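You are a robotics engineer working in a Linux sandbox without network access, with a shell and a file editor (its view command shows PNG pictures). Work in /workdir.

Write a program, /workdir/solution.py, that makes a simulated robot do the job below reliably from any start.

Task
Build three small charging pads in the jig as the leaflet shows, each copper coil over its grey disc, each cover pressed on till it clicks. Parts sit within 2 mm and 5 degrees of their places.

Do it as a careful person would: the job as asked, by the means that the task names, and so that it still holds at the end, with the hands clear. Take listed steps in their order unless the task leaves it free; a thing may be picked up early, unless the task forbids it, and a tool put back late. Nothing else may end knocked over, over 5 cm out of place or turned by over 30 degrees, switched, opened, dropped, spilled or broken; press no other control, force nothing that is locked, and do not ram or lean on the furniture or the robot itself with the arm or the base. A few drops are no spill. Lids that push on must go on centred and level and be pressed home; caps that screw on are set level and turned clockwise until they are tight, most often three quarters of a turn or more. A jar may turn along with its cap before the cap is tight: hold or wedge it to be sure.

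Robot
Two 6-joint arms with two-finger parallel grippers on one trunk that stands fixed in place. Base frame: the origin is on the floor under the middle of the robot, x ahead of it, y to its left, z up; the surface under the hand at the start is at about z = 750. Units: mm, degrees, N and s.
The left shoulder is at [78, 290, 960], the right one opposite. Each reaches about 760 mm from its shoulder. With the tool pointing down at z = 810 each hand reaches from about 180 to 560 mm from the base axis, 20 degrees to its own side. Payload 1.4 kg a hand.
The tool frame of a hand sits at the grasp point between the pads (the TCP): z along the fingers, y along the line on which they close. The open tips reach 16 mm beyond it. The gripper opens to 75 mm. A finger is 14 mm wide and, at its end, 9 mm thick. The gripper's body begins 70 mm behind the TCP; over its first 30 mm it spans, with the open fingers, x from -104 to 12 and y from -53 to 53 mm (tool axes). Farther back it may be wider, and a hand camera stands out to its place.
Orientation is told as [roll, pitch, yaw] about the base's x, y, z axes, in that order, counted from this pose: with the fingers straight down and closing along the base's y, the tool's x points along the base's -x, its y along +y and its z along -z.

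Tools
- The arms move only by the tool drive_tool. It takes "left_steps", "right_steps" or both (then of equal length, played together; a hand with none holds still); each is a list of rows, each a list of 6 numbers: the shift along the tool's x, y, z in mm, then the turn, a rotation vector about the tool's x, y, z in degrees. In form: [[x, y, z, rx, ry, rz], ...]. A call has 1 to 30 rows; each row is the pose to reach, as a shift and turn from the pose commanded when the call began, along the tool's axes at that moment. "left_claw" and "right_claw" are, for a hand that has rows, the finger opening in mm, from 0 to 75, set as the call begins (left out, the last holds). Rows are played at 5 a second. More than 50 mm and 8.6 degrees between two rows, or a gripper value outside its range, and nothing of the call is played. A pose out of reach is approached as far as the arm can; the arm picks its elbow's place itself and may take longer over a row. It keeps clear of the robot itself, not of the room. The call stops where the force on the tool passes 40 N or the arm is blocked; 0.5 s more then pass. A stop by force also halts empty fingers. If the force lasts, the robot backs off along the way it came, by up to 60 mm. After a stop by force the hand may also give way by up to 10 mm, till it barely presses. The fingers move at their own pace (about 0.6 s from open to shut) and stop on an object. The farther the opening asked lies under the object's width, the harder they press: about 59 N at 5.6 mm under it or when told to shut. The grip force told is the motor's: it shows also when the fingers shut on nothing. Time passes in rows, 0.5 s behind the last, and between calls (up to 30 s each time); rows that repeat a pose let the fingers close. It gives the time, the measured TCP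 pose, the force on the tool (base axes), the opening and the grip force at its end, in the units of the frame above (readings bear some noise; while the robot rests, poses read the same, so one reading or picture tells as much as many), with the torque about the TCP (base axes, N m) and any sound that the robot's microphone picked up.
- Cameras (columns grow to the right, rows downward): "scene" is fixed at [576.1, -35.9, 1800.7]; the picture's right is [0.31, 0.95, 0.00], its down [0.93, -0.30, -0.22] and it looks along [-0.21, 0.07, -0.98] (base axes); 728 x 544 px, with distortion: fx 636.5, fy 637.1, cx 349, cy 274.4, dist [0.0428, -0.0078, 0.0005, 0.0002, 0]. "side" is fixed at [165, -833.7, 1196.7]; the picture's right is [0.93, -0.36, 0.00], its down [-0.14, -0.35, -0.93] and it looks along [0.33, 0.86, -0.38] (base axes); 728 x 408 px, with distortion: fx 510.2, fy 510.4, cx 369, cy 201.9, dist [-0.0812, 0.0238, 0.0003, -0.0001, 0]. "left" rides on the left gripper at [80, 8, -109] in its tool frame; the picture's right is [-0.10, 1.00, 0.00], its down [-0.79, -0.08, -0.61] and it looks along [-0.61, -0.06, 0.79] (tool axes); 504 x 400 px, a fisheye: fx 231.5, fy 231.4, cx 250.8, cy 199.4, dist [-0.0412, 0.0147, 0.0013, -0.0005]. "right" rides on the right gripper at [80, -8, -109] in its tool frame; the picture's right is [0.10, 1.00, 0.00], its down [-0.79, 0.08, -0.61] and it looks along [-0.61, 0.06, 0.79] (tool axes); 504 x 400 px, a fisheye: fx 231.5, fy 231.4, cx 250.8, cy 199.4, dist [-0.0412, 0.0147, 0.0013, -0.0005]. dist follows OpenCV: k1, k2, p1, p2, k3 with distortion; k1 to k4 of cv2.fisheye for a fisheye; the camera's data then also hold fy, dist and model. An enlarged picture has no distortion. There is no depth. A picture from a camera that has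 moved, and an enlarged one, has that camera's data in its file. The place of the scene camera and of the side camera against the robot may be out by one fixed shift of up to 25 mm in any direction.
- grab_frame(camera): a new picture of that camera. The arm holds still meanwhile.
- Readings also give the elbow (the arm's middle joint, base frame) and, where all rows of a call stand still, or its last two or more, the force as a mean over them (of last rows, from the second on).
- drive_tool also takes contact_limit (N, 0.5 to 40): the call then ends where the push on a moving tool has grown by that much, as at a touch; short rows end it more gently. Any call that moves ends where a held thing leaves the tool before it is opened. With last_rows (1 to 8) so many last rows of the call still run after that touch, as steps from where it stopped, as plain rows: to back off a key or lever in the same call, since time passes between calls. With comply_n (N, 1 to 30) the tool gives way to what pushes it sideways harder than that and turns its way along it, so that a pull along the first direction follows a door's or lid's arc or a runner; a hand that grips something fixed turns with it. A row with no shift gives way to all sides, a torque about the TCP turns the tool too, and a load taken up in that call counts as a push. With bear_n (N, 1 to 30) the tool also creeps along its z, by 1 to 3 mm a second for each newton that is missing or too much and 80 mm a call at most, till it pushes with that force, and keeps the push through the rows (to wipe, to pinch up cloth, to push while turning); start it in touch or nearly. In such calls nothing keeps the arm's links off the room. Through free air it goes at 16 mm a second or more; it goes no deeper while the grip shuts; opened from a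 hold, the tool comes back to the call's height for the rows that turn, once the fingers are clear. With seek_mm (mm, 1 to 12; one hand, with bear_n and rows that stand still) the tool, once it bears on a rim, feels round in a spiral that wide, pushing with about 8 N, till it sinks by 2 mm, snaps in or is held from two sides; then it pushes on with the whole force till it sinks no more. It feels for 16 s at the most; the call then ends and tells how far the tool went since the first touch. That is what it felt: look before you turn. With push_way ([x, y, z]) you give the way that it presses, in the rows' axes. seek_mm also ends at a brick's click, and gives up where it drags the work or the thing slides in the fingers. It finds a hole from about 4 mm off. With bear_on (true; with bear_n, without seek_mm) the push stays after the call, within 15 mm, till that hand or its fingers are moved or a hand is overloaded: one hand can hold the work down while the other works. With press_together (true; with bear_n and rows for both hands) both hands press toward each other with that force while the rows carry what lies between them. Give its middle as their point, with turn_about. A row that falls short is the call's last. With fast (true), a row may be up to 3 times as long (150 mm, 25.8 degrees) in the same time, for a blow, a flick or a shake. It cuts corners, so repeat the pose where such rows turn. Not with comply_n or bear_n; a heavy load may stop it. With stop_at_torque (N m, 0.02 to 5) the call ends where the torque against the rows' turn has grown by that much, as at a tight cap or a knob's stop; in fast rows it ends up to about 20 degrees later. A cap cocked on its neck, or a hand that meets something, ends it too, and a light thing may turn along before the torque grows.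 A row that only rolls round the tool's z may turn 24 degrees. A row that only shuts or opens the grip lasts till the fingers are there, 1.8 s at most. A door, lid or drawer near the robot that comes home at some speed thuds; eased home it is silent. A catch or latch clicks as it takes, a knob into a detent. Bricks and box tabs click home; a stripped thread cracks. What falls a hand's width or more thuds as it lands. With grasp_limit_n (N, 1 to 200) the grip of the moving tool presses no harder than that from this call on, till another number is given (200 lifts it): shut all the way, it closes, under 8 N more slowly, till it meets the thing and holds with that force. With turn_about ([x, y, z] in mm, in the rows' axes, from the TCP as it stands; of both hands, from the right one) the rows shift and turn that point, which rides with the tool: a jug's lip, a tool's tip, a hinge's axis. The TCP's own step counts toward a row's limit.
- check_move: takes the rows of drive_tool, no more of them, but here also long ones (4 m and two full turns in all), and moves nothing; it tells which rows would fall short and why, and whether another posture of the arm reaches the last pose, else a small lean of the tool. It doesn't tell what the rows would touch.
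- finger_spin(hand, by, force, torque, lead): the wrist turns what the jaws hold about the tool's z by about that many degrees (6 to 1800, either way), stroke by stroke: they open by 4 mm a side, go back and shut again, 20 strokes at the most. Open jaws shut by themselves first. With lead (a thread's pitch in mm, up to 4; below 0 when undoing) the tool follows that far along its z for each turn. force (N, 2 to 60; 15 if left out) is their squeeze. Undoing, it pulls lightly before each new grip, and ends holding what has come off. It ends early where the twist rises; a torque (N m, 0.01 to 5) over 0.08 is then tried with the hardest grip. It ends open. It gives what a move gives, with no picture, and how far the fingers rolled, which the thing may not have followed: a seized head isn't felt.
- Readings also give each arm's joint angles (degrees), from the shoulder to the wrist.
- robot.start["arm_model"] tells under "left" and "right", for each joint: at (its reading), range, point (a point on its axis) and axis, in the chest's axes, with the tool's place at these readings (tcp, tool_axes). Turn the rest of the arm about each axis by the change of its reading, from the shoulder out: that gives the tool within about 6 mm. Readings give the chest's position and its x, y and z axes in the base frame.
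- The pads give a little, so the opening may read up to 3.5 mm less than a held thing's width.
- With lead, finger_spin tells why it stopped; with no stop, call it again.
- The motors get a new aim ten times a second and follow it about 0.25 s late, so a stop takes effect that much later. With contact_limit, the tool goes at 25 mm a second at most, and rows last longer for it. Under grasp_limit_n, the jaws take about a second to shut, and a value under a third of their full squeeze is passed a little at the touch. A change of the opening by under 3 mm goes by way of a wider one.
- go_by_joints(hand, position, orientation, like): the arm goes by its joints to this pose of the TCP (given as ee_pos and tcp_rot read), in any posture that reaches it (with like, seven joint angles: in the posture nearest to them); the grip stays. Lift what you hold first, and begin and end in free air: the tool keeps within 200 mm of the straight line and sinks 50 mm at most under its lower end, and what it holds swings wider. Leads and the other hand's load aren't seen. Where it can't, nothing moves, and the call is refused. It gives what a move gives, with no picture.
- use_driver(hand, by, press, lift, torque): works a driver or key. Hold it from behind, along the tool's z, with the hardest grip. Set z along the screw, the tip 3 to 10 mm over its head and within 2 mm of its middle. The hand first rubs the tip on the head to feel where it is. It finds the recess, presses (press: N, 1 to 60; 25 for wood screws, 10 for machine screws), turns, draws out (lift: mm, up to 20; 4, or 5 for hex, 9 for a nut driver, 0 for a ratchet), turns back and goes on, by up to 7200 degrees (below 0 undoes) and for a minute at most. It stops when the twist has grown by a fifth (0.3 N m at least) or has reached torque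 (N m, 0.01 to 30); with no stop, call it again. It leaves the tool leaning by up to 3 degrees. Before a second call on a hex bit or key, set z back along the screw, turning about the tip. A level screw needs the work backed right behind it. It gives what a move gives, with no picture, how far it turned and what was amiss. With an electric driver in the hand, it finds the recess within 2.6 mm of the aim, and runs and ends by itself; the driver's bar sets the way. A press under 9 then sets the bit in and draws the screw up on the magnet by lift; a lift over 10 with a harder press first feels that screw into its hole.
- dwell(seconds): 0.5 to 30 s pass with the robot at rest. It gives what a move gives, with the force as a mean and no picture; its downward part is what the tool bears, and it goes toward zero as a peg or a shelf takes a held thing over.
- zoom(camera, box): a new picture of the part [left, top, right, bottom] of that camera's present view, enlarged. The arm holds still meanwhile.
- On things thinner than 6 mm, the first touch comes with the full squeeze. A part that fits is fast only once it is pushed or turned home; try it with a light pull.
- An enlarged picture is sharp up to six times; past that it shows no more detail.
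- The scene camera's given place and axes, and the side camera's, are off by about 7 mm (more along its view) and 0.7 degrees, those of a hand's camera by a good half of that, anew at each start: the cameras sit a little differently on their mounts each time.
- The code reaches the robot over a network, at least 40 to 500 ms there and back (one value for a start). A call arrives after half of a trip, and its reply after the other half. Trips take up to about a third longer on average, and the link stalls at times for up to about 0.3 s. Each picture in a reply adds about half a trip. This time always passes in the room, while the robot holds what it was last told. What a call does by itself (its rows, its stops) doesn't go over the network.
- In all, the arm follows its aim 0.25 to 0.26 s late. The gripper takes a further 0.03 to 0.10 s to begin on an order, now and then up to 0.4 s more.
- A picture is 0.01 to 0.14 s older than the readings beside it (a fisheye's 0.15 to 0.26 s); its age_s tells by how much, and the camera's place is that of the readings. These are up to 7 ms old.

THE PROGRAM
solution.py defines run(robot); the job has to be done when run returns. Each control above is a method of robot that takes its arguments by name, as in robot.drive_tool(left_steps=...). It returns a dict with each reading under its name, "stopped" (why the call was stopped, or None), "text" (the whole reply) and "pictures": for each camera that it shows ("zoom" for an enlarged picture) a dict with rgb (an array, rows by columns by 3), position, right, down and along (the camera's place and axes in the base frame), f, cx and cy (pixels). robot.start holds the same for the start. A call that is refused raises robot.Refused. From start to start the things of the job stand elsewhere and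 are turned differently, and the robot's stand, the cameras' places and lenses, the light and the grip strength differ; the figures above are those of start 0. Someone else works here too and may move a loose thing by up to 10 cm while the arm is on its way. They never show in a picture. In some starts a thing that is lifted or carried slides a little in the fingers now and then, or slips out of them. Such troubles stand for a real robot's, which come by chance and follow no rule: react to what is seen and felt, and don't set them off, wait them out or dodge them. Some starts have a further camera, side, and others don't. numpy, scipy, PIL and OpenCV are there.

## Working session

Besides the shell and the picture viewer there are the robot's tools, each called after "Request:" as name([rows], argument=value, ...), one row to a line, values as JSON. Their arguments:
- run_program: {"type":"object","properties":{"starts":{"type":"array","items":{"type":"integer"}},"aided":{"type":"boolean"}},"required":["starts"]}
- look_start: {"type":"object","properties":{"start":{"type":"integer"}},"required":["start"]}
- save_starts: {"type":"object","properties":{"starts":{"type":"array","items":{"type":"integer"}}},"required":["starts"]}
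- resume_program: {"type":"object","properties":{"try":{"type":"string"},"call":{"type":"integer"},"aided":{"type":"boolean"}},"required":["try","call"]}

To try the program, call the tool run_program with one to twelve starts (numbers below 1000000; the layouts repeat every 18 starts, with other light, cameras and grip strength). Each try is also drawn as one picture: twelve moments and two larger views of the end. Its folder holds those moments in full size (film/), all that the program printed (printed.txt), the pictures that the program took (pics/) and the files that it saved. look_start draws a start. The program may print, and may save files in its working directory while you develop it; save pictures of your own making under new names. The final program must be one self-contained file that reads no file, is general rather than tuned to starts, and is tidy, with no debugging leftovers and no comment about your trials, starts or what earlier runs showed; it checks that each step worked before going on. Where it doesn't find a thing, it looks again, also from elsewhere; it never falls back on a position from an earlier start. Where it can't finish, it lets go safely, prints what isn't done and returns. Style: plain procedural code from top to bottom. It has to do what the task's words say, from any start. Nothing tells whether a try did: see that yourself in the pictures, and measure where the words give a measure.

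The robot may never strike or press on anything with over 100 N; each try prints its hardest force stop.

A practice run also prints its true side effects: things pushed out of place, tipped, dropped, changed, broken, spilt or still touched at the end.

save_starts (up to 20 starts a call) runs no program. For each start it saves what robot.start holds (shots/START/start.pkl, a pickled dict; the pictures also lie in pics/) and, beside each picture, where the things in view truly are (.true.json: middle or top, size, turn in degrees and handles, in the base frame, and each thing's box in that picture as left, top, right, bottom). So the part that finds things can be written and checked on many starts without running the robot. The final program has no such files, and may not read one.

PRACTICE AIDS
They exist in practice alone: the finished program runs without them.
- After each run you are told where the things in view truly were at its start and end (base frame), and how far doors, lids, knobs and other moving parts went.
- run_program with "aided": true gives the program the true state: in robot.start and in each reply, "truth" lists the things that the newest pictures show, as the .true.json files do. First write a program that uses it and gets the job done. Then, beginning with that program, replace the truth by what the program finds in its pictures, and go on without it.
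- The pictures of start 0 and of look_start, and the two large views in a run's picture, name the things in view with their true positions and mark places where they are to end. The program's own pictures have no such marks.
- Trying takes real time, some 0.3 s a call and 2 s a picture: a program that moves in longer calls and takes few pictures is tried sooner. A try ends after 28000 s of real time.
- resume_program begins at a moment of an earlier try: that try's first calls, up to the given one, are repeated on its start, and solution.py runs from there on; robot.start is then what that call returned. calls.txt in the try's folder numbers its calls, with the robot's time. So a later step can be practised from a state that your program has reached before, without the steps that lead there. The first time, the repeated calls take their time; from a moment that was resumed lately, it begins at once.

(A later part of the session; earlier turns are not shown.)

```bash
cd /workdir; ls; ls dev; wc -l dev/p*.py; cat dev/build.sh; cat dev/p1_geo.py
```

```text
a.png
b.png
c.png
dev
m0.png
m1.png
mont.py
pics
runs
shots
solution.py
start0
sum.py
an1.py
an2.py
an3.py
an4.py
an5.py
base.py
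big.py
build.sh
bund.py
cal.json
cal.py
dbg.py
ed.py
eng.py
ep.sh
fl.sh
g1.py
g2.py
g3.py
g4.py
g5.py
geo.py
kin.py
lg.sh
p1_geo.py
p2_vis.py
p3_020.txt
p3_028.txt
p3_arm.py
p3_old.txt
p4_020.txt
p4_028.txt
p4_job.py
p4_old.txt
plot.py
rect.py
show.py
sm.sh
sol_026.txt
t_elbow.py
t_far.py
t_grip.py
t_held.py
t_hook.py
t_j2.py
t_j3.py
t_joint.py
t_lost.py
t_plan.py
t_show.py
t_stat.py
t_steep.py
t_stray.py
t_survey.py
t_tip.py
t_two.py
t_ver.py
top.pkl
x1.py
x2.py
x3.py
x4.py
  269 dev/p1_geo.py
  392 dev/p2_vis.py
  489 dev/p3_arm.py
  595 dev/p4_job.py
   10 dev/plot.py
 1755 total
#!/bin/bash
cd /workdir/dev
if [ "$1" = final ]; then cat p1_geo.py p2_vis.py p3_arm.py p4_job.py | grep -v '  #D$' | python -c "
import sys,re
s=re.sub(r'\n{4,}','\n\n\n',sys.stdin.read()); print(s.rstrip())" > ../solution.py
else cat p1_geo.py p2_vis.py p3_arm.py p4_job.py > ../solution.py; fi
cd .. && python -c "import solution" && wc -l solution.py
"""Builds three charging pads in the jig: shells, ferrite discs, coils, circuit boards, then covers.

The scene camera gives a map of the table. The hand cameras match edge models of the things against their
pictures, which tells where the hand truly is and how a part sits in it. Units are mm, degrees and N.
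"""
import itertools
import time
import pickle  #D

import cv2
import numpy as np

np.set_printoptions(precision=2, suppress=True, linewidth=220)  #D
say = print  #D
def print(*a): say(*a, file=open('log.txt', 'a'))  #D
# ---------------------------------------------------------------- poses

UP = np.array([0.0, 0.0, 1.0])
POINTING_DOWN = np.diag([-1.0, 1.0, -1.0])


def pose(p=(0, 0, 0), R=None):
    T = np.eye(4)
    T[:3, 3] = p
    if R is not None:
        T[:3, :3] = R
    return T


def turn(v):
    """Rotation matrix of a rotation vector in degrees."""
    return cv2.Rodrigues(np.radians(np.asarray(v, float)))[0]


def turn_vector(R):
    return np.degrees(cv2.Rodrigues(np.ascontiguousarray(R))[0].ravel())


def flat(x, y, z, yaw=0):
    return pose((x, y, z), turn((0, 0, yaw)))


def inv(T):
    return pose(-T[:3, :3].T @ T[:3, 3], T[:3, :3].T)


def apply(T, P):
    return np.asarray(P, float) @ T[:3, :3].T + T[:3, 3]


def gap(A, B):
    """Shift and turn from pose A to pose B, in the axes both are given in."""
    return np.concatenate([B[:3, 3] - A[:3, 3], turn_vector(B[:3, :3] @ A[:3, :3].T)])


def nudged(T, d):
    return pose(T[:3, 3] + d[:3], turn(d[3:]) @ T[:3, :3])


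def raised(T, height):
    return pose(T[:3, 3] + height * UP, T[:3, :3])


def yaw_of(T):
    return np.degrees(np.arctan2(T[1, 0], T[0, 0]))


def tilt_of(T):
    return np.degrees(np.arccos(np.clip(T[2, 2], -1, 1)))


def tilted(T, tilts):
    """The pose T and copies of it tipped all round by each of the angles tilts."""
    ways = [(tilt, a) for tilt in tilts for a in np.radians(range(0, 360, 90 if tilt < 15 else 45))]
    return [T] + [nudged(T, tilt * np.array([0, 0, 0, np.cos(a), np.sin(a), 0])) for tilt, a in ways]


def tool_axes(angles):
    """The tool's axes for the robot's [roll, pitch, yaw]."""
    roll, pitch, yaw = angles
    return turn((0, 0, yaw)) @ turn((0, pitch, 0)) @ turn((roll, 0, 0)) @ POINTING_DOWN


def tool_angles(T):
    R = T[:3, :3] @ POINTING_DOWN
    return np.degrees([np.arctan2(R[2, 1], R[2, 2]), -np.arcsin(R[2, 0]), np.arctan2(R[1, 0], R[0, 0])])


# ---------------------------------------------------------------- edge models

ANY, DARK, LIGHT, REDDER = (0, 0, 0), (-1, -1, -1), (1, 1, 1), (1, 0, 0)


def ring(r, z, x=0.0, y=0.0, n=32):
    a = np.arange(n) * 2 * np.pi / n
    return np.c_[x + r * np.cos(a), y + r * np.sin(a), np.full(n, z)]


def rounded(hx, hy, r, z, n=3):
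    out = []
    for k, (sx, sy) in enumerate(((1, 1), (-1, 1), (-1, -1), (1, -1))):
        a = (k + np.arange(n + 1) / n) * np.pi / 2
        out.append(np.c_[sx * (hx - r) + r * np.cos(a), sy * (hy - r) + r * np.sin(a), np.full(n + 1, z)])
    return np.vstack(out)


def square(x0, x1, y0, y1, z):
    y0, y1 = sorted((y0, y1))
    return np.array([[x0, y0, z], [x1, y0, z], [x1, y1, z], [x0, y1, z]], float)


def solid(*rings, weight=1.0, tone=ANY, foot=True, holes=()):
    """A convex body through stacked rings of equally many corners, with upright holes (x, y, radius).

    tone is the colour it is expected to have over its background; foot tells whether its lowest edge shows.
    """
    V = np.array(rings)
    n = V.shape[1]
    side = np.cross(np.roll(V[1:], -1, 1) - V[:-1], V[1:] - np.roll(V[:-1], -1, 1))
    side /= np.linalg.norm(side, axis=2, keepdims=True)
    up = np.tile(UP, (1, n, 1))
    faces = np.concatenate([-up, side, up])
    around = np.concatenate([V, np.roll(V, -1, 1), faces[:-1], faces[1:]], 2)[0 if foot else 1:]
    upright = np.concatenate([V[:-1], V[1:], side, np.roll(side, 1, 1)], 2)
    planes = np.r_[np.c_[side.reshape(-1, 3), (side * V[:-1]).sum(2).ravel()],
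                   [[0, 0, -1, -V[0, 0, 2]], [0, 0, 1, V[-1, 0, 2]]]]
    mid = V.mean((0, 1))
    return dict(edges=np.r_[around.reshape(-1, 12), upright.reshape(-1, 12)], planes=planes, weight=weight,
                tone=tone, ball=np.r_[mid, np.linalg.norm(V - mid, axis=2).max()], holes=holes)


def bore(x, y, r, z):
    """The two rims of a hole through a plate of thickness z."""
    edges = []
    for height, face in ((0, -UP), (z, UP)):
        loop = ring(r, height, x, y, 20)
        inward = np.cross(UP, np.roll(loop, -1, 0) - loop)
        edges.append(np.c_[loop, np.roll(loop, -1, 0), inward / np.linalg.norm(inward[0]), np.tile(face, (20, 1))])
    return dict(edges=np.vstack(edges), weight=1.0, tone=ANY)


def plate(*rings, holes, **looks):
    return [solid(*rings, holes=holes, **looks)] + [bore(*hole, rings[-1][0, 2]) for hole in holes]


def block(x0, x1, y0, y1, z0, z1, **looks):
    return solid(square(x0, x1, y0, y1, z0), square(x0, x1, y0, y1, z1), **looks)


def post(r, z0, z1, chamfer, x, y, **looks):
    return solid(ring(r, z0, x, y, 16), ring(r, z1 - 1, x, y, 16), ring(r - chamfer, z1, x, y, 16), **looks)


def mark(loop, tone=ANY):
    """An outline on a top face."""
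    out = 0.001 * np.cross(np.roll(loop, -1, 0) - loop, UP)
    return dict(edges=np.c_[loop, np.roll(loop, -1, 0), out + UP, out - UP], weight=1.0, tone=tone)


def contour(points, outward):
    """A dark silhouette line of a finger as the hand's camera sees it."""
    P = np.array(points, float)
    facing, out = np.tile([0.6, 0, -0.8], (len(P) - 1, 1)), 0.001 * np.array(outward)
    return dict(edges=np.c_[P[:-1], P[1:], out + facing, out - facing], weight=1.0, tone=DARK)


def model(pieces, step=1.5, unseen=()):
    """Points along the pieces' edges, with direction, both face normals, weight and tone.

    unseen are boxes that the fingers must keep clear of but the pictures are not matched to.
    """
    E = np.vstack([p['edges'] for p in pieces])
    W = np.concatenate([np.full(len(p['edges']), p['weight']) for p in pieces])
    tone = np.vstack([np.tile(p['tone'], (len(p['edges']), 1)) for p in pieces])
    D = E[:, 3:6] - E[:, :3]
    L = np.linalg.norm(D, axis=1)
    n = np.maximum(1, np.round(L / step).astype(int))
    k = np.repeat(np.arange(len(E)), n)
    t = np.concatenate([(np.arange(i) + 0.5) / i for i in n])
    solids = [p for p in pieces if 'planes' in p]
    return dict(P=E[k, :3] + t[:, None] * D[k], D=(D / L[:, None])[k], N1=E[k, 6:9], N2=E[k, 9:12],
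                W=(W * np.minimum(1, L / step))[k], tone=tone[k],
                solids=solids, balls=np.array([p['ball'] for p in solids]).reshape(-1, 4),
                bulk=[p['planes'] for p in solids + [block(*box) for box in unseen]])


# ---------------------------------------------------------------- the things
# A part's frame lies in the middle of its underside, with x along a pad's length and the tab at -x.
# A tray's frame lies at the height on which its parts rest.

TABLE, RESTING = 750.0, 766.0
FLOOR, POST_X, PINS_X, PEGS_X = 3.9, 10.45, -24.55, 30.1
NESTS = (100, 0, -100)
ROUND, SMALL = ('disc', 'coil'), ('disc', 'coil', 'board')
FINGERTIP = np.array([[7.0, 0, 17.2], [-4.9, 0, 17.2]])


def wall(sides, chamfers):
    sides = np.array(sides, float)
    return solid(square(*sides, -9.9), square(*sides, 3.1), square(*sides + 1.35 * np.array(chamfers), 4.7))


def nest(y):
    pieces = [block(-35.6, 35.6, y - 20.7, y + 20.7, -9.9, 0), wall((39.35, 43.4, y - 22, y + 22), (1, 0, 0, 0))]
    for s in (1, -1):
        pieces.append(wall((-43.4, -39.35, y + 7 * s, y + 22 * s), (0, -1, 0, 0)))
        pieces += [wall((x, x + 14, y + 28.45 * s, y + 32.4 * s), (0, 0, s, 0)) for x in (-36, 22)]
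    return pieces


def peg(y):
    return [post(4.05, 0, 6.1, 1, PEGS_X, y, foot=False),
            solid(ring(10.95, -10.4, PEGS_X, y, 16), ring(10.95, 0, PEGS_X, y, 16), weight=0.4)]


def rack(rails):
    return model([mark(square(-140, 140, -52.6, 52.6, -10.9), REDDER)], 2,
                 [(-140, 140, -52.6, 52.6, -16, -11)] + [(*rail, -11, 0) for rail in rails])


def washer(profile, hole):
    return plate(*(ring(r, z, n=48) for r, z in profile), holes=[(0, 0, hole)])


def finger_bulk(s):
    rings = [square(x, 7.8, 0, s * t, z) for x, t, z in ((-52, 27, -66), (-24, 7.5, -10), (-5, 2.5, 16))]
    return [solid(rings[0], rings[1], weight=0), solid(rings[1], rings[2], weight=0)]


def finger_outline(s):
    return [contour([(7, 0, 16), (-4.9, 0, 15.6), (-24, 0, -10), (-31.8, 0, -25)], (0, -s, 0)),
            contour([(7, 0, 16), (7, 1.2 * s, 16)], (0.6, 0, 0.8)),
            contour([(7.8, 3.1 * s, 13), (7.8, 7.5 * s, -12), (7.8, 14.9 * s, -30)], (0, s, 0))]


BARE_BOARD = plate(*(square(-8.35, 8.35, -21.95, 21.95, z) for z in (0, 1.4)), holes=[(0, 14.05, 2), (0, -14.05, 3)])
MODELS = {
    'jig': model([mark(square(-55.5, 55.05, -154.35, 154.35, -9.9), REDDER)] + sum(map(nest, NESTS), []), 2,
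                 [(-55, 55, -154, 154, -18, -12)]),
    'peg board': model([mark(square(-64.8, 64.8, -224.85, 224.85, -10.4), REDDER)] + sum(map(peg, range(-190, 191, 76)), []), 2,
                       [(-65, 65, -225, 225, -16, -11)] + [(-54, -41, y - 12, y + 12, -11, 0) for y in NESTS]),
    'shell rack': rack([(x - 20, x + 20, y - 3.5, y + 3.5) for x in (-100, 0, 100) for y in (-22.5, 22.5)]),
    'cover rack': rack([(x + s - 3, x + s + 3, -47, 47) for x in (-100, 0, 100) for s in (-13, 13)]),
    'shell': model([solid(rounded(38.9, 28.05, 9, 0), rounded(38.9, 28.05, 9, 2.55), tone=DARK),
                    mark(rounded(36.5, 25.55, 6.75, 3), LIGHT), block(-50.85, -38.9, -4.95, 4.95, 0, 2.6, tone=DARK),
                    mark(square(-50.4, -42.9, 0.75, 3.1, 2.63), LIGHT), mark(square(-50.4, -42.9, -3.1, -0.75, 2.63), LIGHT),
                    post(4.35, FLOOR, 9.9, 0.95, POST_X, 0, tone=DARK), post(1.4, FLOOR, 9.35, 1, PINS_X, 14, tone=DARK),
                    post(2.4, FLOOR, 9.35, 1, PINS_X, -14, tone=DARK)]),
    'disc': model(washer([(21.93, 0), (22.57, 0.46), (22.57, 1.55), (21.93, 2.01)], 5.35)),
    'coil': model(washer([(19.62, 0), (20.03, 0.87), (19.62, 1.73)], 5.1) + [mark(ring(8.6, 1.76, n=24), LIGHT)]),
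    'board': model(BARE_BOARD + [block(-8.1, -3.9, -5.5, 5.5, 1.43, 4.3, tone=REDDER), block(-2, 6, 0, 8, 1.43, 2.8, tone=DARK)], 1),
    'overturned board': model(BARE_BOARD + [block(3.9, 8.1, -5.5, 5.5, -2.9, -0.03, weight=0.3)], 1),
    'cover': model([solid(rounded(39.1, 27.9, 8.8, 0), rounded(39.1, 27.9, 8.8, 8.4), rounded(38.85, 27.65, 8.55, 9.8)),
                    mark(rounded(34.05, 23, 4.85, 9.83), DARK)]),
}
FINGER_BULKS = {s: model(finger_bulk(s), 50) for s in (1, -1)}
PALM = model([block(-104, 12, -53, 53, -100, -65, weight=0)], 50)
FINGER_OUTLINES = {s: model(finger_outline(s), 1) for s in (1, -1)}

# What each fixture looks like, and the parts it is stocked with.
STOCK = [
    ('peg board', [('disc', flat(PEGS_X, y, 0)) for y in (190, 114, 38)]
     + [('coil', flat(PEGS_X, y, 0)) for y in (-190, -114, -38)] + [('board', flat(-47.4, y, 0)) for y in NESTS]),
    ('jig', []),
    ('cover rack', [('cover', flat(x, 0, 0, 90)) for x in (-100, 0, 100)]),
    ('shell rack', [('shell', flat(x, 0, 0, 90)) for x in (-100, 0, 100)]),
]
```

```bash
cd /workdir; cat dev/p2_vis.py
```

```text
# ---------------------------------------------------------------- matching models to pictures
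# A body is a dict with a model, its pose T and sigma, how far T may be off (0 where it is fixed).

def cam_pose(pic):
    R = np.array([pic['right'], pic['down'], pic['along']], float).T
    return pose(pic['position'], turn(turn_vector(R)))


def pixels(pic, Q):
    """Pixels of points given in the camera's frame."""
    z = np.maximum(Q[..., 2], 1.0)
    return np.stack([pic['cx'] + pic['f'] * Q[..., 0] / z, pic['cy'] + pic['f'] * Q[..., 1] / z], -1)


def sample(img, U):
    U = np.asarray(U, np.float32)
    return cv2.remap(img, U[..., 0].copy(), U[..., 1].copy(), cv2.INTER_LINEAR, borderMode=cv2.BORDER_REPLICATE)


def without_windings(img):
    """The picture with its copper evened out, so that no winding passes for a coil's rim."""
    copper = np.float32(img[..., 0] - img[..., 1] > 0.2 * img[..., 0] + 4)
    copper = cv2.erode(cv2.dilate(copper, np.ones((5, 5))), np.ones((7, 7)))
    even = cv2.GaussianBlur(img * copper[..., None], (0, 0), 3) / (cv2.GaussianBlur(copper, (0, 0), 3)[..., None] + 1e-6)
    return np.where(copper[..., None], even, img)


def slopes(pic):
    if 'slopes' not in pic:
        img = cv2.GaussianBlur(np.sqrt(without_windings(pic['rgb'].astype(np.float32)) + 10) * 20, (0, 0), 0.8)
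        pic['slopes'] = cv2.Scharr(img, -1, 1, 0) / 32, cv2.Scharr(img, -1, 0, 1) / 32
    return pic['slopes']


def hidden(body, eye, P):
    """Which points P lie behind the body's solids as seen from eye."""
    m, back = body['model'], inv(body['T'])
    P, eye = apply(back, P), apply(back, eye)
    V = eye - P
    V /= np.linalg.norm(V, axis=1, keepdims=True)
    to_ball = m['balls'][:, None, :3] - P
    along, radius = (to_ball * V).sum(2), m['balls'][:, 3:]
    passes = (along > -radius) & ((to_ball ** 2).sum(2) - along ** 2 < radius ** 2)
    out = np.zeros(len(P), bool)
    for k in np.flatnonzero(passes.any(1)):
        near, planes = passes[k], m['solids'][k]['planes']
        rate = V[near] @ planes[:, :3].T
        t = (planes[:, 3] - 0.02 - P[near] @ planes[:, :3].T) / np.where(np.abs(rate) < 1e-9, 1e-9, rate)
        ends = np.array([np.where(rate <= -1e-9, t, 0.1).max(1).clip(0.1), np.where(rate > -1e-9, t, 1e9).min(1)])
        blocked = ends[0] < ends[1]
        for x, y, r in m['solids'][k]['holes']:
            blocked &= np.linalg.norm(P[near, :2] + ends[..., None] * V[near, :2] - (x, y), axis=2).max(0) > r
        out[near] |= blocked
    return out


def outline(pic, C, body, others):
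    """The body's edge points that show from camera pose C: places, pixels, outward normals, weights, tones."""
    m = body['model']
    B = inv(C) @ body['T']
    V = inv(B)[:3, 3] - m['P']
    V /= np.linalg.norm(V, axis=1, keepdims=True)
    f1, f2 = (V * m['N1']).sum(1), (V * m['N2']).sum(1)
    crease = (m['N1'] * m['N2']).sum(1) < 0.8
    Q = apply(B, m['P'])
    U = pixels(pic, Q)
    keep = ((f1 * f2 < 0) | (crease & (f1 > 0.08) & (f2 > 0.08))) & (Q[:, 2] > 20) & (m['W'] > 0)
    keep &= (U > 3).all(1) & (U < np.array(pic['rgb'].shape[1::-1]) - 4).all(1) & (Q[:, 2] < pic['f'] * 1.1)
    i = np.flatnonzero(keep)
    P = apply(body['T'], m['P'])
    for other in others:
        if len(i):
            i = i[~hidden(other, C[:3, 3], P[i])]
    T = pixels(pic, Q[i] + 0.1 * m['D'][i] @ B[:3, :3].T) - U[i]
    size = np.linalg.norm(T, axis=1) + 1e-9
    N = np.c_[-T[:, 1], T[:, 0]] / size[:, None]
    rim = (f1 * f2 < 0)[i, None]
    N1, N2 = m['N1'][i], m['N2'][i]
    drop = np.round(N1[:, 2:] - N2[:, 2:])
    out = np.where(rim, N1 + N2, (N2 - N1) * np.where(drop < 0, -1, 1))
    N[((pixels(pic, Q[i] + 0.1 * out @ B[:3, :3].T) - U[i]) * N).sum(1) < 0] *= -1
    return P[i], U[i], N, m['W'][i] * np.minimum(1, size * 10 / 3), np.where(rim, m['tone'][i], np.abs(drop))


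def edge_peaks(pic, U, N, tone, reach, keep=4):
    """Offsets along the normals N of the strongest picture edges near U, and their strengths (0 to 1)."""
    s = np.arange(-reach, reach + 1, dtype=np.float32)
    T = np.c_[N[:, 1], -N[:, 0]]
    X = U[:, None] + s[None, :, None] * N[:, None]
    gx, gy = (sum(sample(g, X + k * T[:, None]) for k in (-1.5, 0, 1.5)) / 3 for g in slopes(pic))
    across = gx * N[:, None, :1] + gy * N[:, None, 1:]
    g = np.sqrt((across ** 2).mean(2))
    wrong = (across * tone[:, None]).sum(2)[:, 1:-1] > 0
    skew = np.sqrt(((gx * T[:, None, :1] + gy * T[:, None, 1:]) ** 2).mean(2))
    a, b, c = g[:, :-2], g[:, 1:-1], g[:, 2:]
    clear = np.maximum(b - 1.5 * skew[:, 1:-1] - 0.5, 0)
    power = np.where((b > a) & (b >= c) & ~wrong, clear / (clear + 4), 0)
    at = s[1:-1] + 0.5 * (a - c) / np.minimum(a - 2 * b + c, -1e-6) * (power > 0)
    best = np.argsort(-power * np.exp(-0.3 * (s[1:-1] / reach) ** 2), 1)[:, :keep]
    return np.take_along_axis(at, best, 1), np.take_along_axis(power, best, 1)


def fit(pics, C, cam_sigma, bodies, widths, guess=None, hiders=()):
    """Moves the camera pose C and copies of the bodies till their edges lie on the picture's edges.

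    A body marked held rides with the camera, and one may bring its own pics. Returns the camera pose and the
    copies, each with seen (how much edge is in view), match (0 to 1) and left (the sigma that remains).
    """
    start, bodies, C0 = bodies, [dict(b, seen=0.0, match=0.0, left=b['sigma']) for b in bodies], C
    sigma = np.concatenate([cam_sigma] + [b['sigma'] for b in bodies]).astype(float)
    free = np.flatnonzero(sigma > 0)
    x, left = np.zeros(len(sigma)), np.zeros(len(sigma))
    if guess:
        bodies = [dict(b, T=other['T']) for b, other in zip(bodies, guess)]
        x[6:] = np.concatenate([gap(a['T'], b['T']) for a, b in zip(start, bodies)]) * (sigma[6:] > 0)
    for width in widths:
        rows = []
        for k, b, view in [(k, b, view) for k, b in enumerate(bodies) for view in b.get('pics', pics)]:
            P, U, N, weight, tone = outline(view, C, b, [*bodies, *hiders])
            if len(P):
                Q = apply(inv(C), P)
                G = np.c_[N, -(N * Q[:, :2]).sum(1) / Q[:, 2]] * (view['f'] / Q[:, 2:]) @ C[:3, :3].T
                J = np.zeros((len(P), len(sigma)))
                J[:, 6 + 6 * k:12 + 6 * k] = np.c_[G, np.radians(np.cross(P - b['T'][:3, 3], G))]
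                if not b.get('held'):
                    J[:, :6] = -np.c_[G, np.radians(np.cross(P - C[:3, 3], G))]
                at, power = edge_peaks(view, U, N, tone, int(2.5 * width + 2))
                rows.append((J[:, free], at, power, weight, np.full(len(P), k)))
        if not rows:
            break
        J, at, power, weight, owner = (np.concatenate(r) for r in zip(*rows))
        d = np.zeros(len(free))
        for w in np.geomspace(width, max(0.8, width / 2), 6):
            pull = power * np.exp(-0.5 * ((at - (J @ d)[:, None]) / w) ** 2)
            trust = weight * pull.sum(1) / (pull.sum(1) + 0.3) / (3 * w * w)
            aim = (pull * at).sum(1) / (pull.sum(1) + 1e-9)
            H = (J.T * trust) @ J + np.diag(sigma[free] ** -2.0)
            d = np.linalg.solve(H, J.T @ (trust * aim) - x[free] / sigma[free] ** 2)
        x[free] += d
        left[free] = np.sqrt(np.diag(np.linalg.inv(H)))
        C = nudged(C0, x[:6])
        hit = (power * np.exp(-0.5 * ((at - (J @ d)[:, None]) / 1.2) ** 2)).max(1)
        for k, b in enumerate(bodies):
            own = slice(6 + 6 * k, 12 + 6 * k)
            b['T'] = (C @ inv(C0) if b.get('held') else np.eye(4)) @ nudged(start[k]['T'], x[own])
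            b['left'] = left[own].copy()
            b['seen'] = weight[owner == k].sum()
            b['match'] = (weight * hit)[owner == k].sum() / (b['seen'] + 1e-9)
    return C, bodies


def overall_match(bodies):
    bodies = [b for b in bodies if not b.get('held')]
    return sum(b['match'] * b['seen'] for b in bodies) / (sum(b['seen'] for b in bodies) + 10)


def edge_maps(pic, cell):
    """Edge strength on a grid of cell pixels: 16 directions in which the picture darkens, then 8 of either sign."""
    if ('maps', cell) not in pic:
        gx, gy = (g @ np.float32([0.7, 0.15, 0.15]) for g in slopes(pic))
        size = np.hypot(gx, gy) + 1e-6
        g = np.maximum(size - 1, 0)
        g /= g + 5
        maps = []
        for a in np.arange(16) * np.pi / 8:
            along = np.maximum(-(gx * np.float32(np.cos(a)) + gy * np.float32(np.sin(a))) / size, 0)
            maps.append(cv2.dilate(g * along ** 12, np.ones((cell + 1, cell + 1), np.uint8)))
        maps += [np.maximum(maps[k], maps[k + 8]) for k in range(8)]
        maps = np.array([cv2.GaussianBlur(m, (0, 0), 0.5 * cell)[::cell, ::cell] for m in maps])
        pic['maps', cell] = maps - maps.mean((1, 2), keepdims=True)
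    return pic['maps', cell]


def probes(pic, C, bodies, others, count):
    """An even choice of the edge points that show, and the edge map that belongs to each."""
    P, _, N, W, tone = (np.concatenate(r) for r in zip(*(outline(pic, C, b, others) for b in bodies)))
    if len(P) == 0:
        return P, np.zeros(0, int)
    pick = np.unique(np.searchsorted(np.cumsum(W), np.linspace(0, W.sum() * 0.999, count)))
    bins = np.round(np.arctan2(N[:, 1], N[:, 0]) * 8 / np.pi).astype(int)
    return P[pick], np.where(tone[:, 0] == 0, 16 + bins % 8, (bins + 8 * (tone[:, 0] < 0)) % 16)[pick]


def best_shifts(pic, cell, U, bins, reach):
    """Shifts in pixels, up to reach, at which the points U fall on edges, as (score, shift)."""
    maps = edge_maps(pic, cell)
    ru, rv = np.ceil(np.array(reach) / cell).astype(int)
    score = np.zeros((2 * rv + 1, 2 * ru + 1), np.float32)
    for k, (u, v) in zip(bins, np.round(U / cell).astype(int) - (ru, rv)):
        patch = maps[k, max(v, 0):max(v + 2 * rv + 1, 0), max(u, 0):max(u + 2 * ru + 1, 0)]
        score[max(-v, 0):, max(-u, 0):][:patch.shape[0], :patch.shape[1]] += patch
    top = (score == cv2.dilate(score, np.ones((3, 3), np.uint8))) & (score > max(0.55 * score.max(), 0))
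    return [(score[v, u] / len(U), np.array([u - ru, v - rv]) * cell) for v, u in zip(*np.nonzero(top))]


def distinct(found, apart, count):
    """The best few of (score, place, value) whose places differ."""
    kept = []
    for item in sorted(found, key=lambda f: -f[0]):
        if len(kept) < count and all(np.abs(item[1] - other[1]).sum() > apart for other in kept):
            kept.append(item)
    return [value for _, _, value in kept]


def likely_cameras(pic, C, bodies, degrees, count=3):
    """Camera poses within about so many degrees of C from which the bodies' edges fall on the picture's."""
    P, bins = probes(pic, C, [b for b in bodies if not b.get('held')], bodies, 350)
    if len(P) < 10:
        return []
    mid = P[np.argsort(np.linalg.norm(P - C[:3, 3], axis=1))[:len(P) * 2 // 3]].mean(0)
    ray = mid - C[:3, 3]
    reach = np.radians(degrees) * pic['f'] * 1.2
    steps = np.linspace(-1, 1, 3 if degrees < 9 else 5) * degrees
    found = []
    for roll, closer in itertools.product(0.5 * steps, 0.008 * steps):
        K = nudged(C, np.r_[closer * ray, roll * ray / np.linalg.norm(ray)])
        for score, shift in best_shifts(pic, 4, pixels(pic, apply(inv(K), P)), bins, (reach, reach)):
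            found.append((score, shift, (K, shift)))
    out = []
    for K, shift in distinct(found, 5, count):
        q = apply(inv(K), mid)
        way = K[:3, :2] @ shift * q[2] / pic['f']
        swing = np.cross(mid + way - K[:3, 3], mid - K[:3, 3]) / (q @ q)
        out.append(nudged(K, np.r_[-0.5 * way, 0.5 * np.degrees(swing)]))
    return out


def refit(pics, C, body, hiders, starts=(), reach=0, allowed=None, count=5, level=UP):
    """Fits of one body, best first: from where it is taken to be and from places around the poses starts.

    These places lie up to reach away, across the direction level. Poses seen edge-on or not allowed are left out.
    """
    def sound(T):
        ray = C[:3, 3] - T[:3, 3]
        return ray @ T[:3, 2] > 0.22 * np.linalg.norm(ray) and (not allowed or allowed(T))

    pic, found = pics[0], []
    for T in starts:
        moved, q = dict(body, T=T), apply(inv(C), T[:3, 3])
        P, bins = probes(pic, C, [moved], hiders + [moved], 150)
        if len(P) > 20:
            for score, shift in best_shifts(pic, 2, pixels(pic, apply(inv(C), P)), bins, [reach * pic['f'] / q[2]] * 2):
                ray = C[:3, :3] @ (q + np.r_[shift * q[2] / pic['f'], 0])
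                place = pose(C[:3, 3] + ray * ((T[:3, 3] - C[:3, 3]) @ level) / (ray @ level), T[:3, :3])
                if sound(place):
                    found.append((score, np.r_[place[:3, 3], 12 * T[:3, :2].ravel()], place))
    fits = [fit(pics, C, np.zeros(6), [dict(body, T=T)], (6, 4, 2.5, 1.5, 1, 1), hiders=hiders)[1][0]
            for T in [body['T']] + distinct(found, 3, count)]
    for b in fits:
        b['score'] = b['match'] * b['seen'] / (b['seen'] + 10) + 0.03 * (b is fits[0])
    return sorted((b for b in fits if sound(b['T'])), key=lambda b: -b['score'])


# ---------------------------------------------------------------- the view from above

AREA_X, AREA_Y, SCALE = (190, 750), (-540, 540), 1.5
TRAY_SIGMA, PART_SIGMA, STRAY_SIGMA = (2, 2, 0, 0, 0, 0.4), (2, 2, 0, 0, 0, 1.0), (3, 3, 3, 6, 6, 4.0)


def overhead(robot):
    """One straight-down picture of the work area, put together from enlarged views of the scene camera."""
    scene = robot.start['pictures']['scene']
    eye, size = np.array(scene['position'], float), np.array(scene['rgb'].shape[1::-1])
    top = dict(position=eye, right=(0, 1, 0), down=(1, 0, 0), along=(0, 0, -1), f=SCALE * (eye[2] - RESTING),
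               cx=SCALE * (eye[1] - AREA_Y[0]), cy=SCALE * (eye[0] - AREA_X[0]))
    x, y = np.meshgrid(np.arange(*AREA_X, 1 / SCALE), np.arange(*AREA_Y, 1 / SCALE), indexing='ij')
    P = np.stack([x, y, np.full_like(x, RESTING)], -1)
    total, weight = np.zeros(P.shape, np.float32), np.full(x.shape + (1,), 1e-6, np.float32)
    for strip in np.array_split(P[::20, ::20], 2, 0):
        for patch in np.array_split(strip, 3, 1):
            U = pixels(scene, apply(inv(cam_pose(scene)), patch.reshape(-1, 3)))
            half = np.minimum((np.ptp(U, axis=0) + 24) / size, 1).max() * size / 2
            mid = np.clip((U.min(0) + U.max(0)) / 2, half, size - half)
            pic = robot.zoom(camera='scene', box=np.r_[mid - half, mid + half].tolist())['pictures']['zoom']
            U = pixels(pic, apply(inv(cam_pose(pic)), P))
            inside = np.minimum(U, np.array(pic['rgb'].shape[1::-1]) - 1 - U).min(2, keepdims=True).clip(0) ** 3
            total += sample(pic['rgb'], U) * inside
            weight += inside
    return dict(top, rgb=(total / weight).astype(np.uint8))


def likely_poses(top, C, stock, yaws, count, z=RESTING):
    """Where on the table a group of (kind, pose in the group) may lie, best first."""
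    x, found = np.mean(AREA_X), []
    for y, yaw in itertools.product((-300, 0, 300), yaws):
        bodies = [dict(model=MODELS[kind], T=flat(x, y, z, yaw) @ T) for kind, T in stock]
        P, bins = probes(top, C, bodies, bodies, 60 + 60 * min(len(stock), 4))
        reach = np.array([170, np.ptp(AREA_X) / 2]) * SCALE
        for score, shift in best_shifts(top, 3, pixels(top, apply(inv(C), P)), bins, reach):
            way = C[:3, :2] @ shift * (C[2, 3] - z) / top['f']
            found.append((score, way + (x, y, 0), flat(*(way + (x, y, z)), yaw)))
    return distinct(found, 12, count)


def find_fixture(top, C, kind, stock, known):
    """The best fit of a fixture and its parts, away from the known bodies: the camera's pose and the new bodies."""
    group = [(kind, np.eye(4))] + stock
    yaws = np.arange(-20, 21, 2) if 'rack' in kind else np.arange(-9, 10, 1.5)
    fits = []
    places = [T for T in likely_poses(top, C, group, yaws, 8) if all(np.linalg.norm((b['T'] - T)[:2, 3]) > 60 for b in known)]
    for T in places[:3]:
        bodies = [dict(kind=k, model=MODELS[k], T=T @ slot, sigma=np.zeros(6)) for k, slot in group]
        K, bodies = fit([top], C, (10, 10, 2 if known else 20, 0, 0, 2), bodies, (6, 4, 3, 2, 1))
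        level = raised(C, K[2, 3] - C[2, 3])
        fits.append((level, [dict(b, T=level @ inv(K) @ b['T']) for b in bodies]))
    return max(fits, key=lambda f: overall_match(f[1]), default=(C, []))


def colours(pic, C, T, P):
    """The colours that the picture shows at the points P of a thing at T."""
    return np.log(sample(pic['rgb'], pixels(pic, apply(inv(C) @ T, P))[None])[0] + 25.0)


def inner_colours(pic, C, kind, T):
    return colours(pic, C, T, MODELS[kind]['P'][::3] * (0.72, 0.72, 1))


def likeness(pic, C, part, T):
    """How well the colours within the part's outline at T suit those it had on its tray, from 0 to 1."""
    return np.exp(-(np.median(np.abs(inner_colours(pic, C, part['kind'], T) - part['colours']), axis=0).max() / 0.6) ** 2)


def is_overturned(part):
    return part['model'] is not MODELS[part['kind']]


def refit_part(pics, C, part, *search):
    """Fits of a loose part as refit gives them. A board may show its back, which is plain where its face is not."""
    if part['kind'] != 'board':
        return refit(pics, C, part, *search)
    middle, fits = list(itertools.product(range(-5, 6), range(-8, 9), [1.4])), []
    for side in ('board', 'overturned board'):
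        for b in refit(pics, C, dict(part, model=MODELS[side]), *search):
            shades = colours(pics[0], C, b['T'], middle)
            b['plain'] = np.ptp(np.percentile(shades, (8, 92), axis=0), axis=0).max()  #D
            if (np.ptp(np.percentile(shades, (8, 92), axis=0), axis=0).max() < 0.3) == is_overturned(b):
                fits.append(b)
    return sorted(fits, key=lambda b: -b['score'])


def from_above(top, first, C, part, allowed, reach):
    """Places at any turn, within reach of where the part last was, that show its shape and colour, best first.

    Except on its tray's own places, the picture there must differ from the first one.
    """
    yaws, tilts = ([0], [25, 42]) if part['kind'] in ROUND else (range(0, 360, 8), [])
    starts = [S for yaw in yaws for S in tilted(flat(*part['T'][:2, 3], TABLE + 12, yaw), tilts)]
    slots = np.array([(part['tray']['T'] @ slot)[:2, 3] for kind, slot in part['tray']['slots'] if kind == part['kind']])

    def likely(T):
        now, before = (inner_colours(pic, C, part['kind'], T) for pic in (top, first))
        changed = np.median(np.abs(now - before).max(1)) > 0.12 or np.linalg.norm(slots - T[:2, 3], axis=1).min() < 14
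        return changed and allowed(T) and likeness(top, C, part, T) > 0.3

    fits = refit_part([top], C, dict(part, sigma=np.array(STRAY_SIGMA)), [], starts, reach, likely, 16)
    found = [(b['score'] * likeness(top, C, part, b['T']), b['T'][:2, 3], b['T']) for b in fits]
    print('  above', [('%.2f %.2f' % (b['score'], likeness(top, C, part, b['T'])) + ' back' * is_overturned(b) + ' p%.2f' % b.get('plain', 0), b['T'][:2, 3].round().tolist(), round(tilt_of(b['T']))) for b in distinct([(f[0], f[1], b) for f, b in zip(found, fits)], 20, 4)])  #D
    return distinct([f for f in found if f[0] > 0.2], 20, 3)


def survey(top):
    """The fixtures and parts as bodies, and the scene camera's pose; no bodies where a fixture is not found."""
    C, bodies = cam_pose(top), []
    pickle.dump({k: v for k, v in top.items() if isinstance(k, str)}, open('top.pkl', 'wb'))  #D
    for kind, stock in STOCK:
        C, group = find_fixture(top, C, kind, stock, bodies)
        print('survey', kind, '%.2f' % overall_match(group), group[0]['T'][:3, 3], '%.1f' % yaw_of(group[0]['T']), C[:3, 3], np.array([b['match'] for b in group]))  #D
        if overall_match(group) < 0.25:
            return [], C
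        group[0]['slots'] = stock
        group[0]['T'] = raised(group[0]['T'], 2 * (kind == 'jig'))
        group[0]['sigma'] = np.zeros(6) if kind == 'jig' else np.array(TRAY_SIGMA)
        for part in group[1:]:
            part.update(sigma=np.array(PART_SIGMA), tray=group[0], stocked=True, colours=inner_colours(top, C, part['kind'], part['T']))
        bodies += group
    return bodies, C


def follow_tray(top, C, tray, bodies):
    """Moves a tray and the parts still on it in the map, if the picture shows it somewhere else."""
    group = [tray] + [b for b in bodies if b.get('tray') is tray and b['stocked']]
    stock = [(b['kind'], inv(tray['T']) @ b['T']) for b in group[1:]]
    found = find_fixture(top, C, tray['kind'], stock, [b for b in bodies if 'slots' in b and b is not tray])[1]
    if overall_match(found) > 0.35:
        d = gap(tray['T'], found[0]['T'])
        print('  tray', tray['kind'], '%.2f' % overall_match(found), d)  #D
        if 5 < np.hypot(d[0], d[1]) + 2 * abs(d[5]) < 200:
            for old, new in zip(group, found):
                old['T'] = flat(*new['T'][:2, 3], old['T'][2, 3], yaw_of(new['T']))
                old['sigma'] = np.array(TRAY_SIGMA if old is tray else PART_SIGMA)
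```

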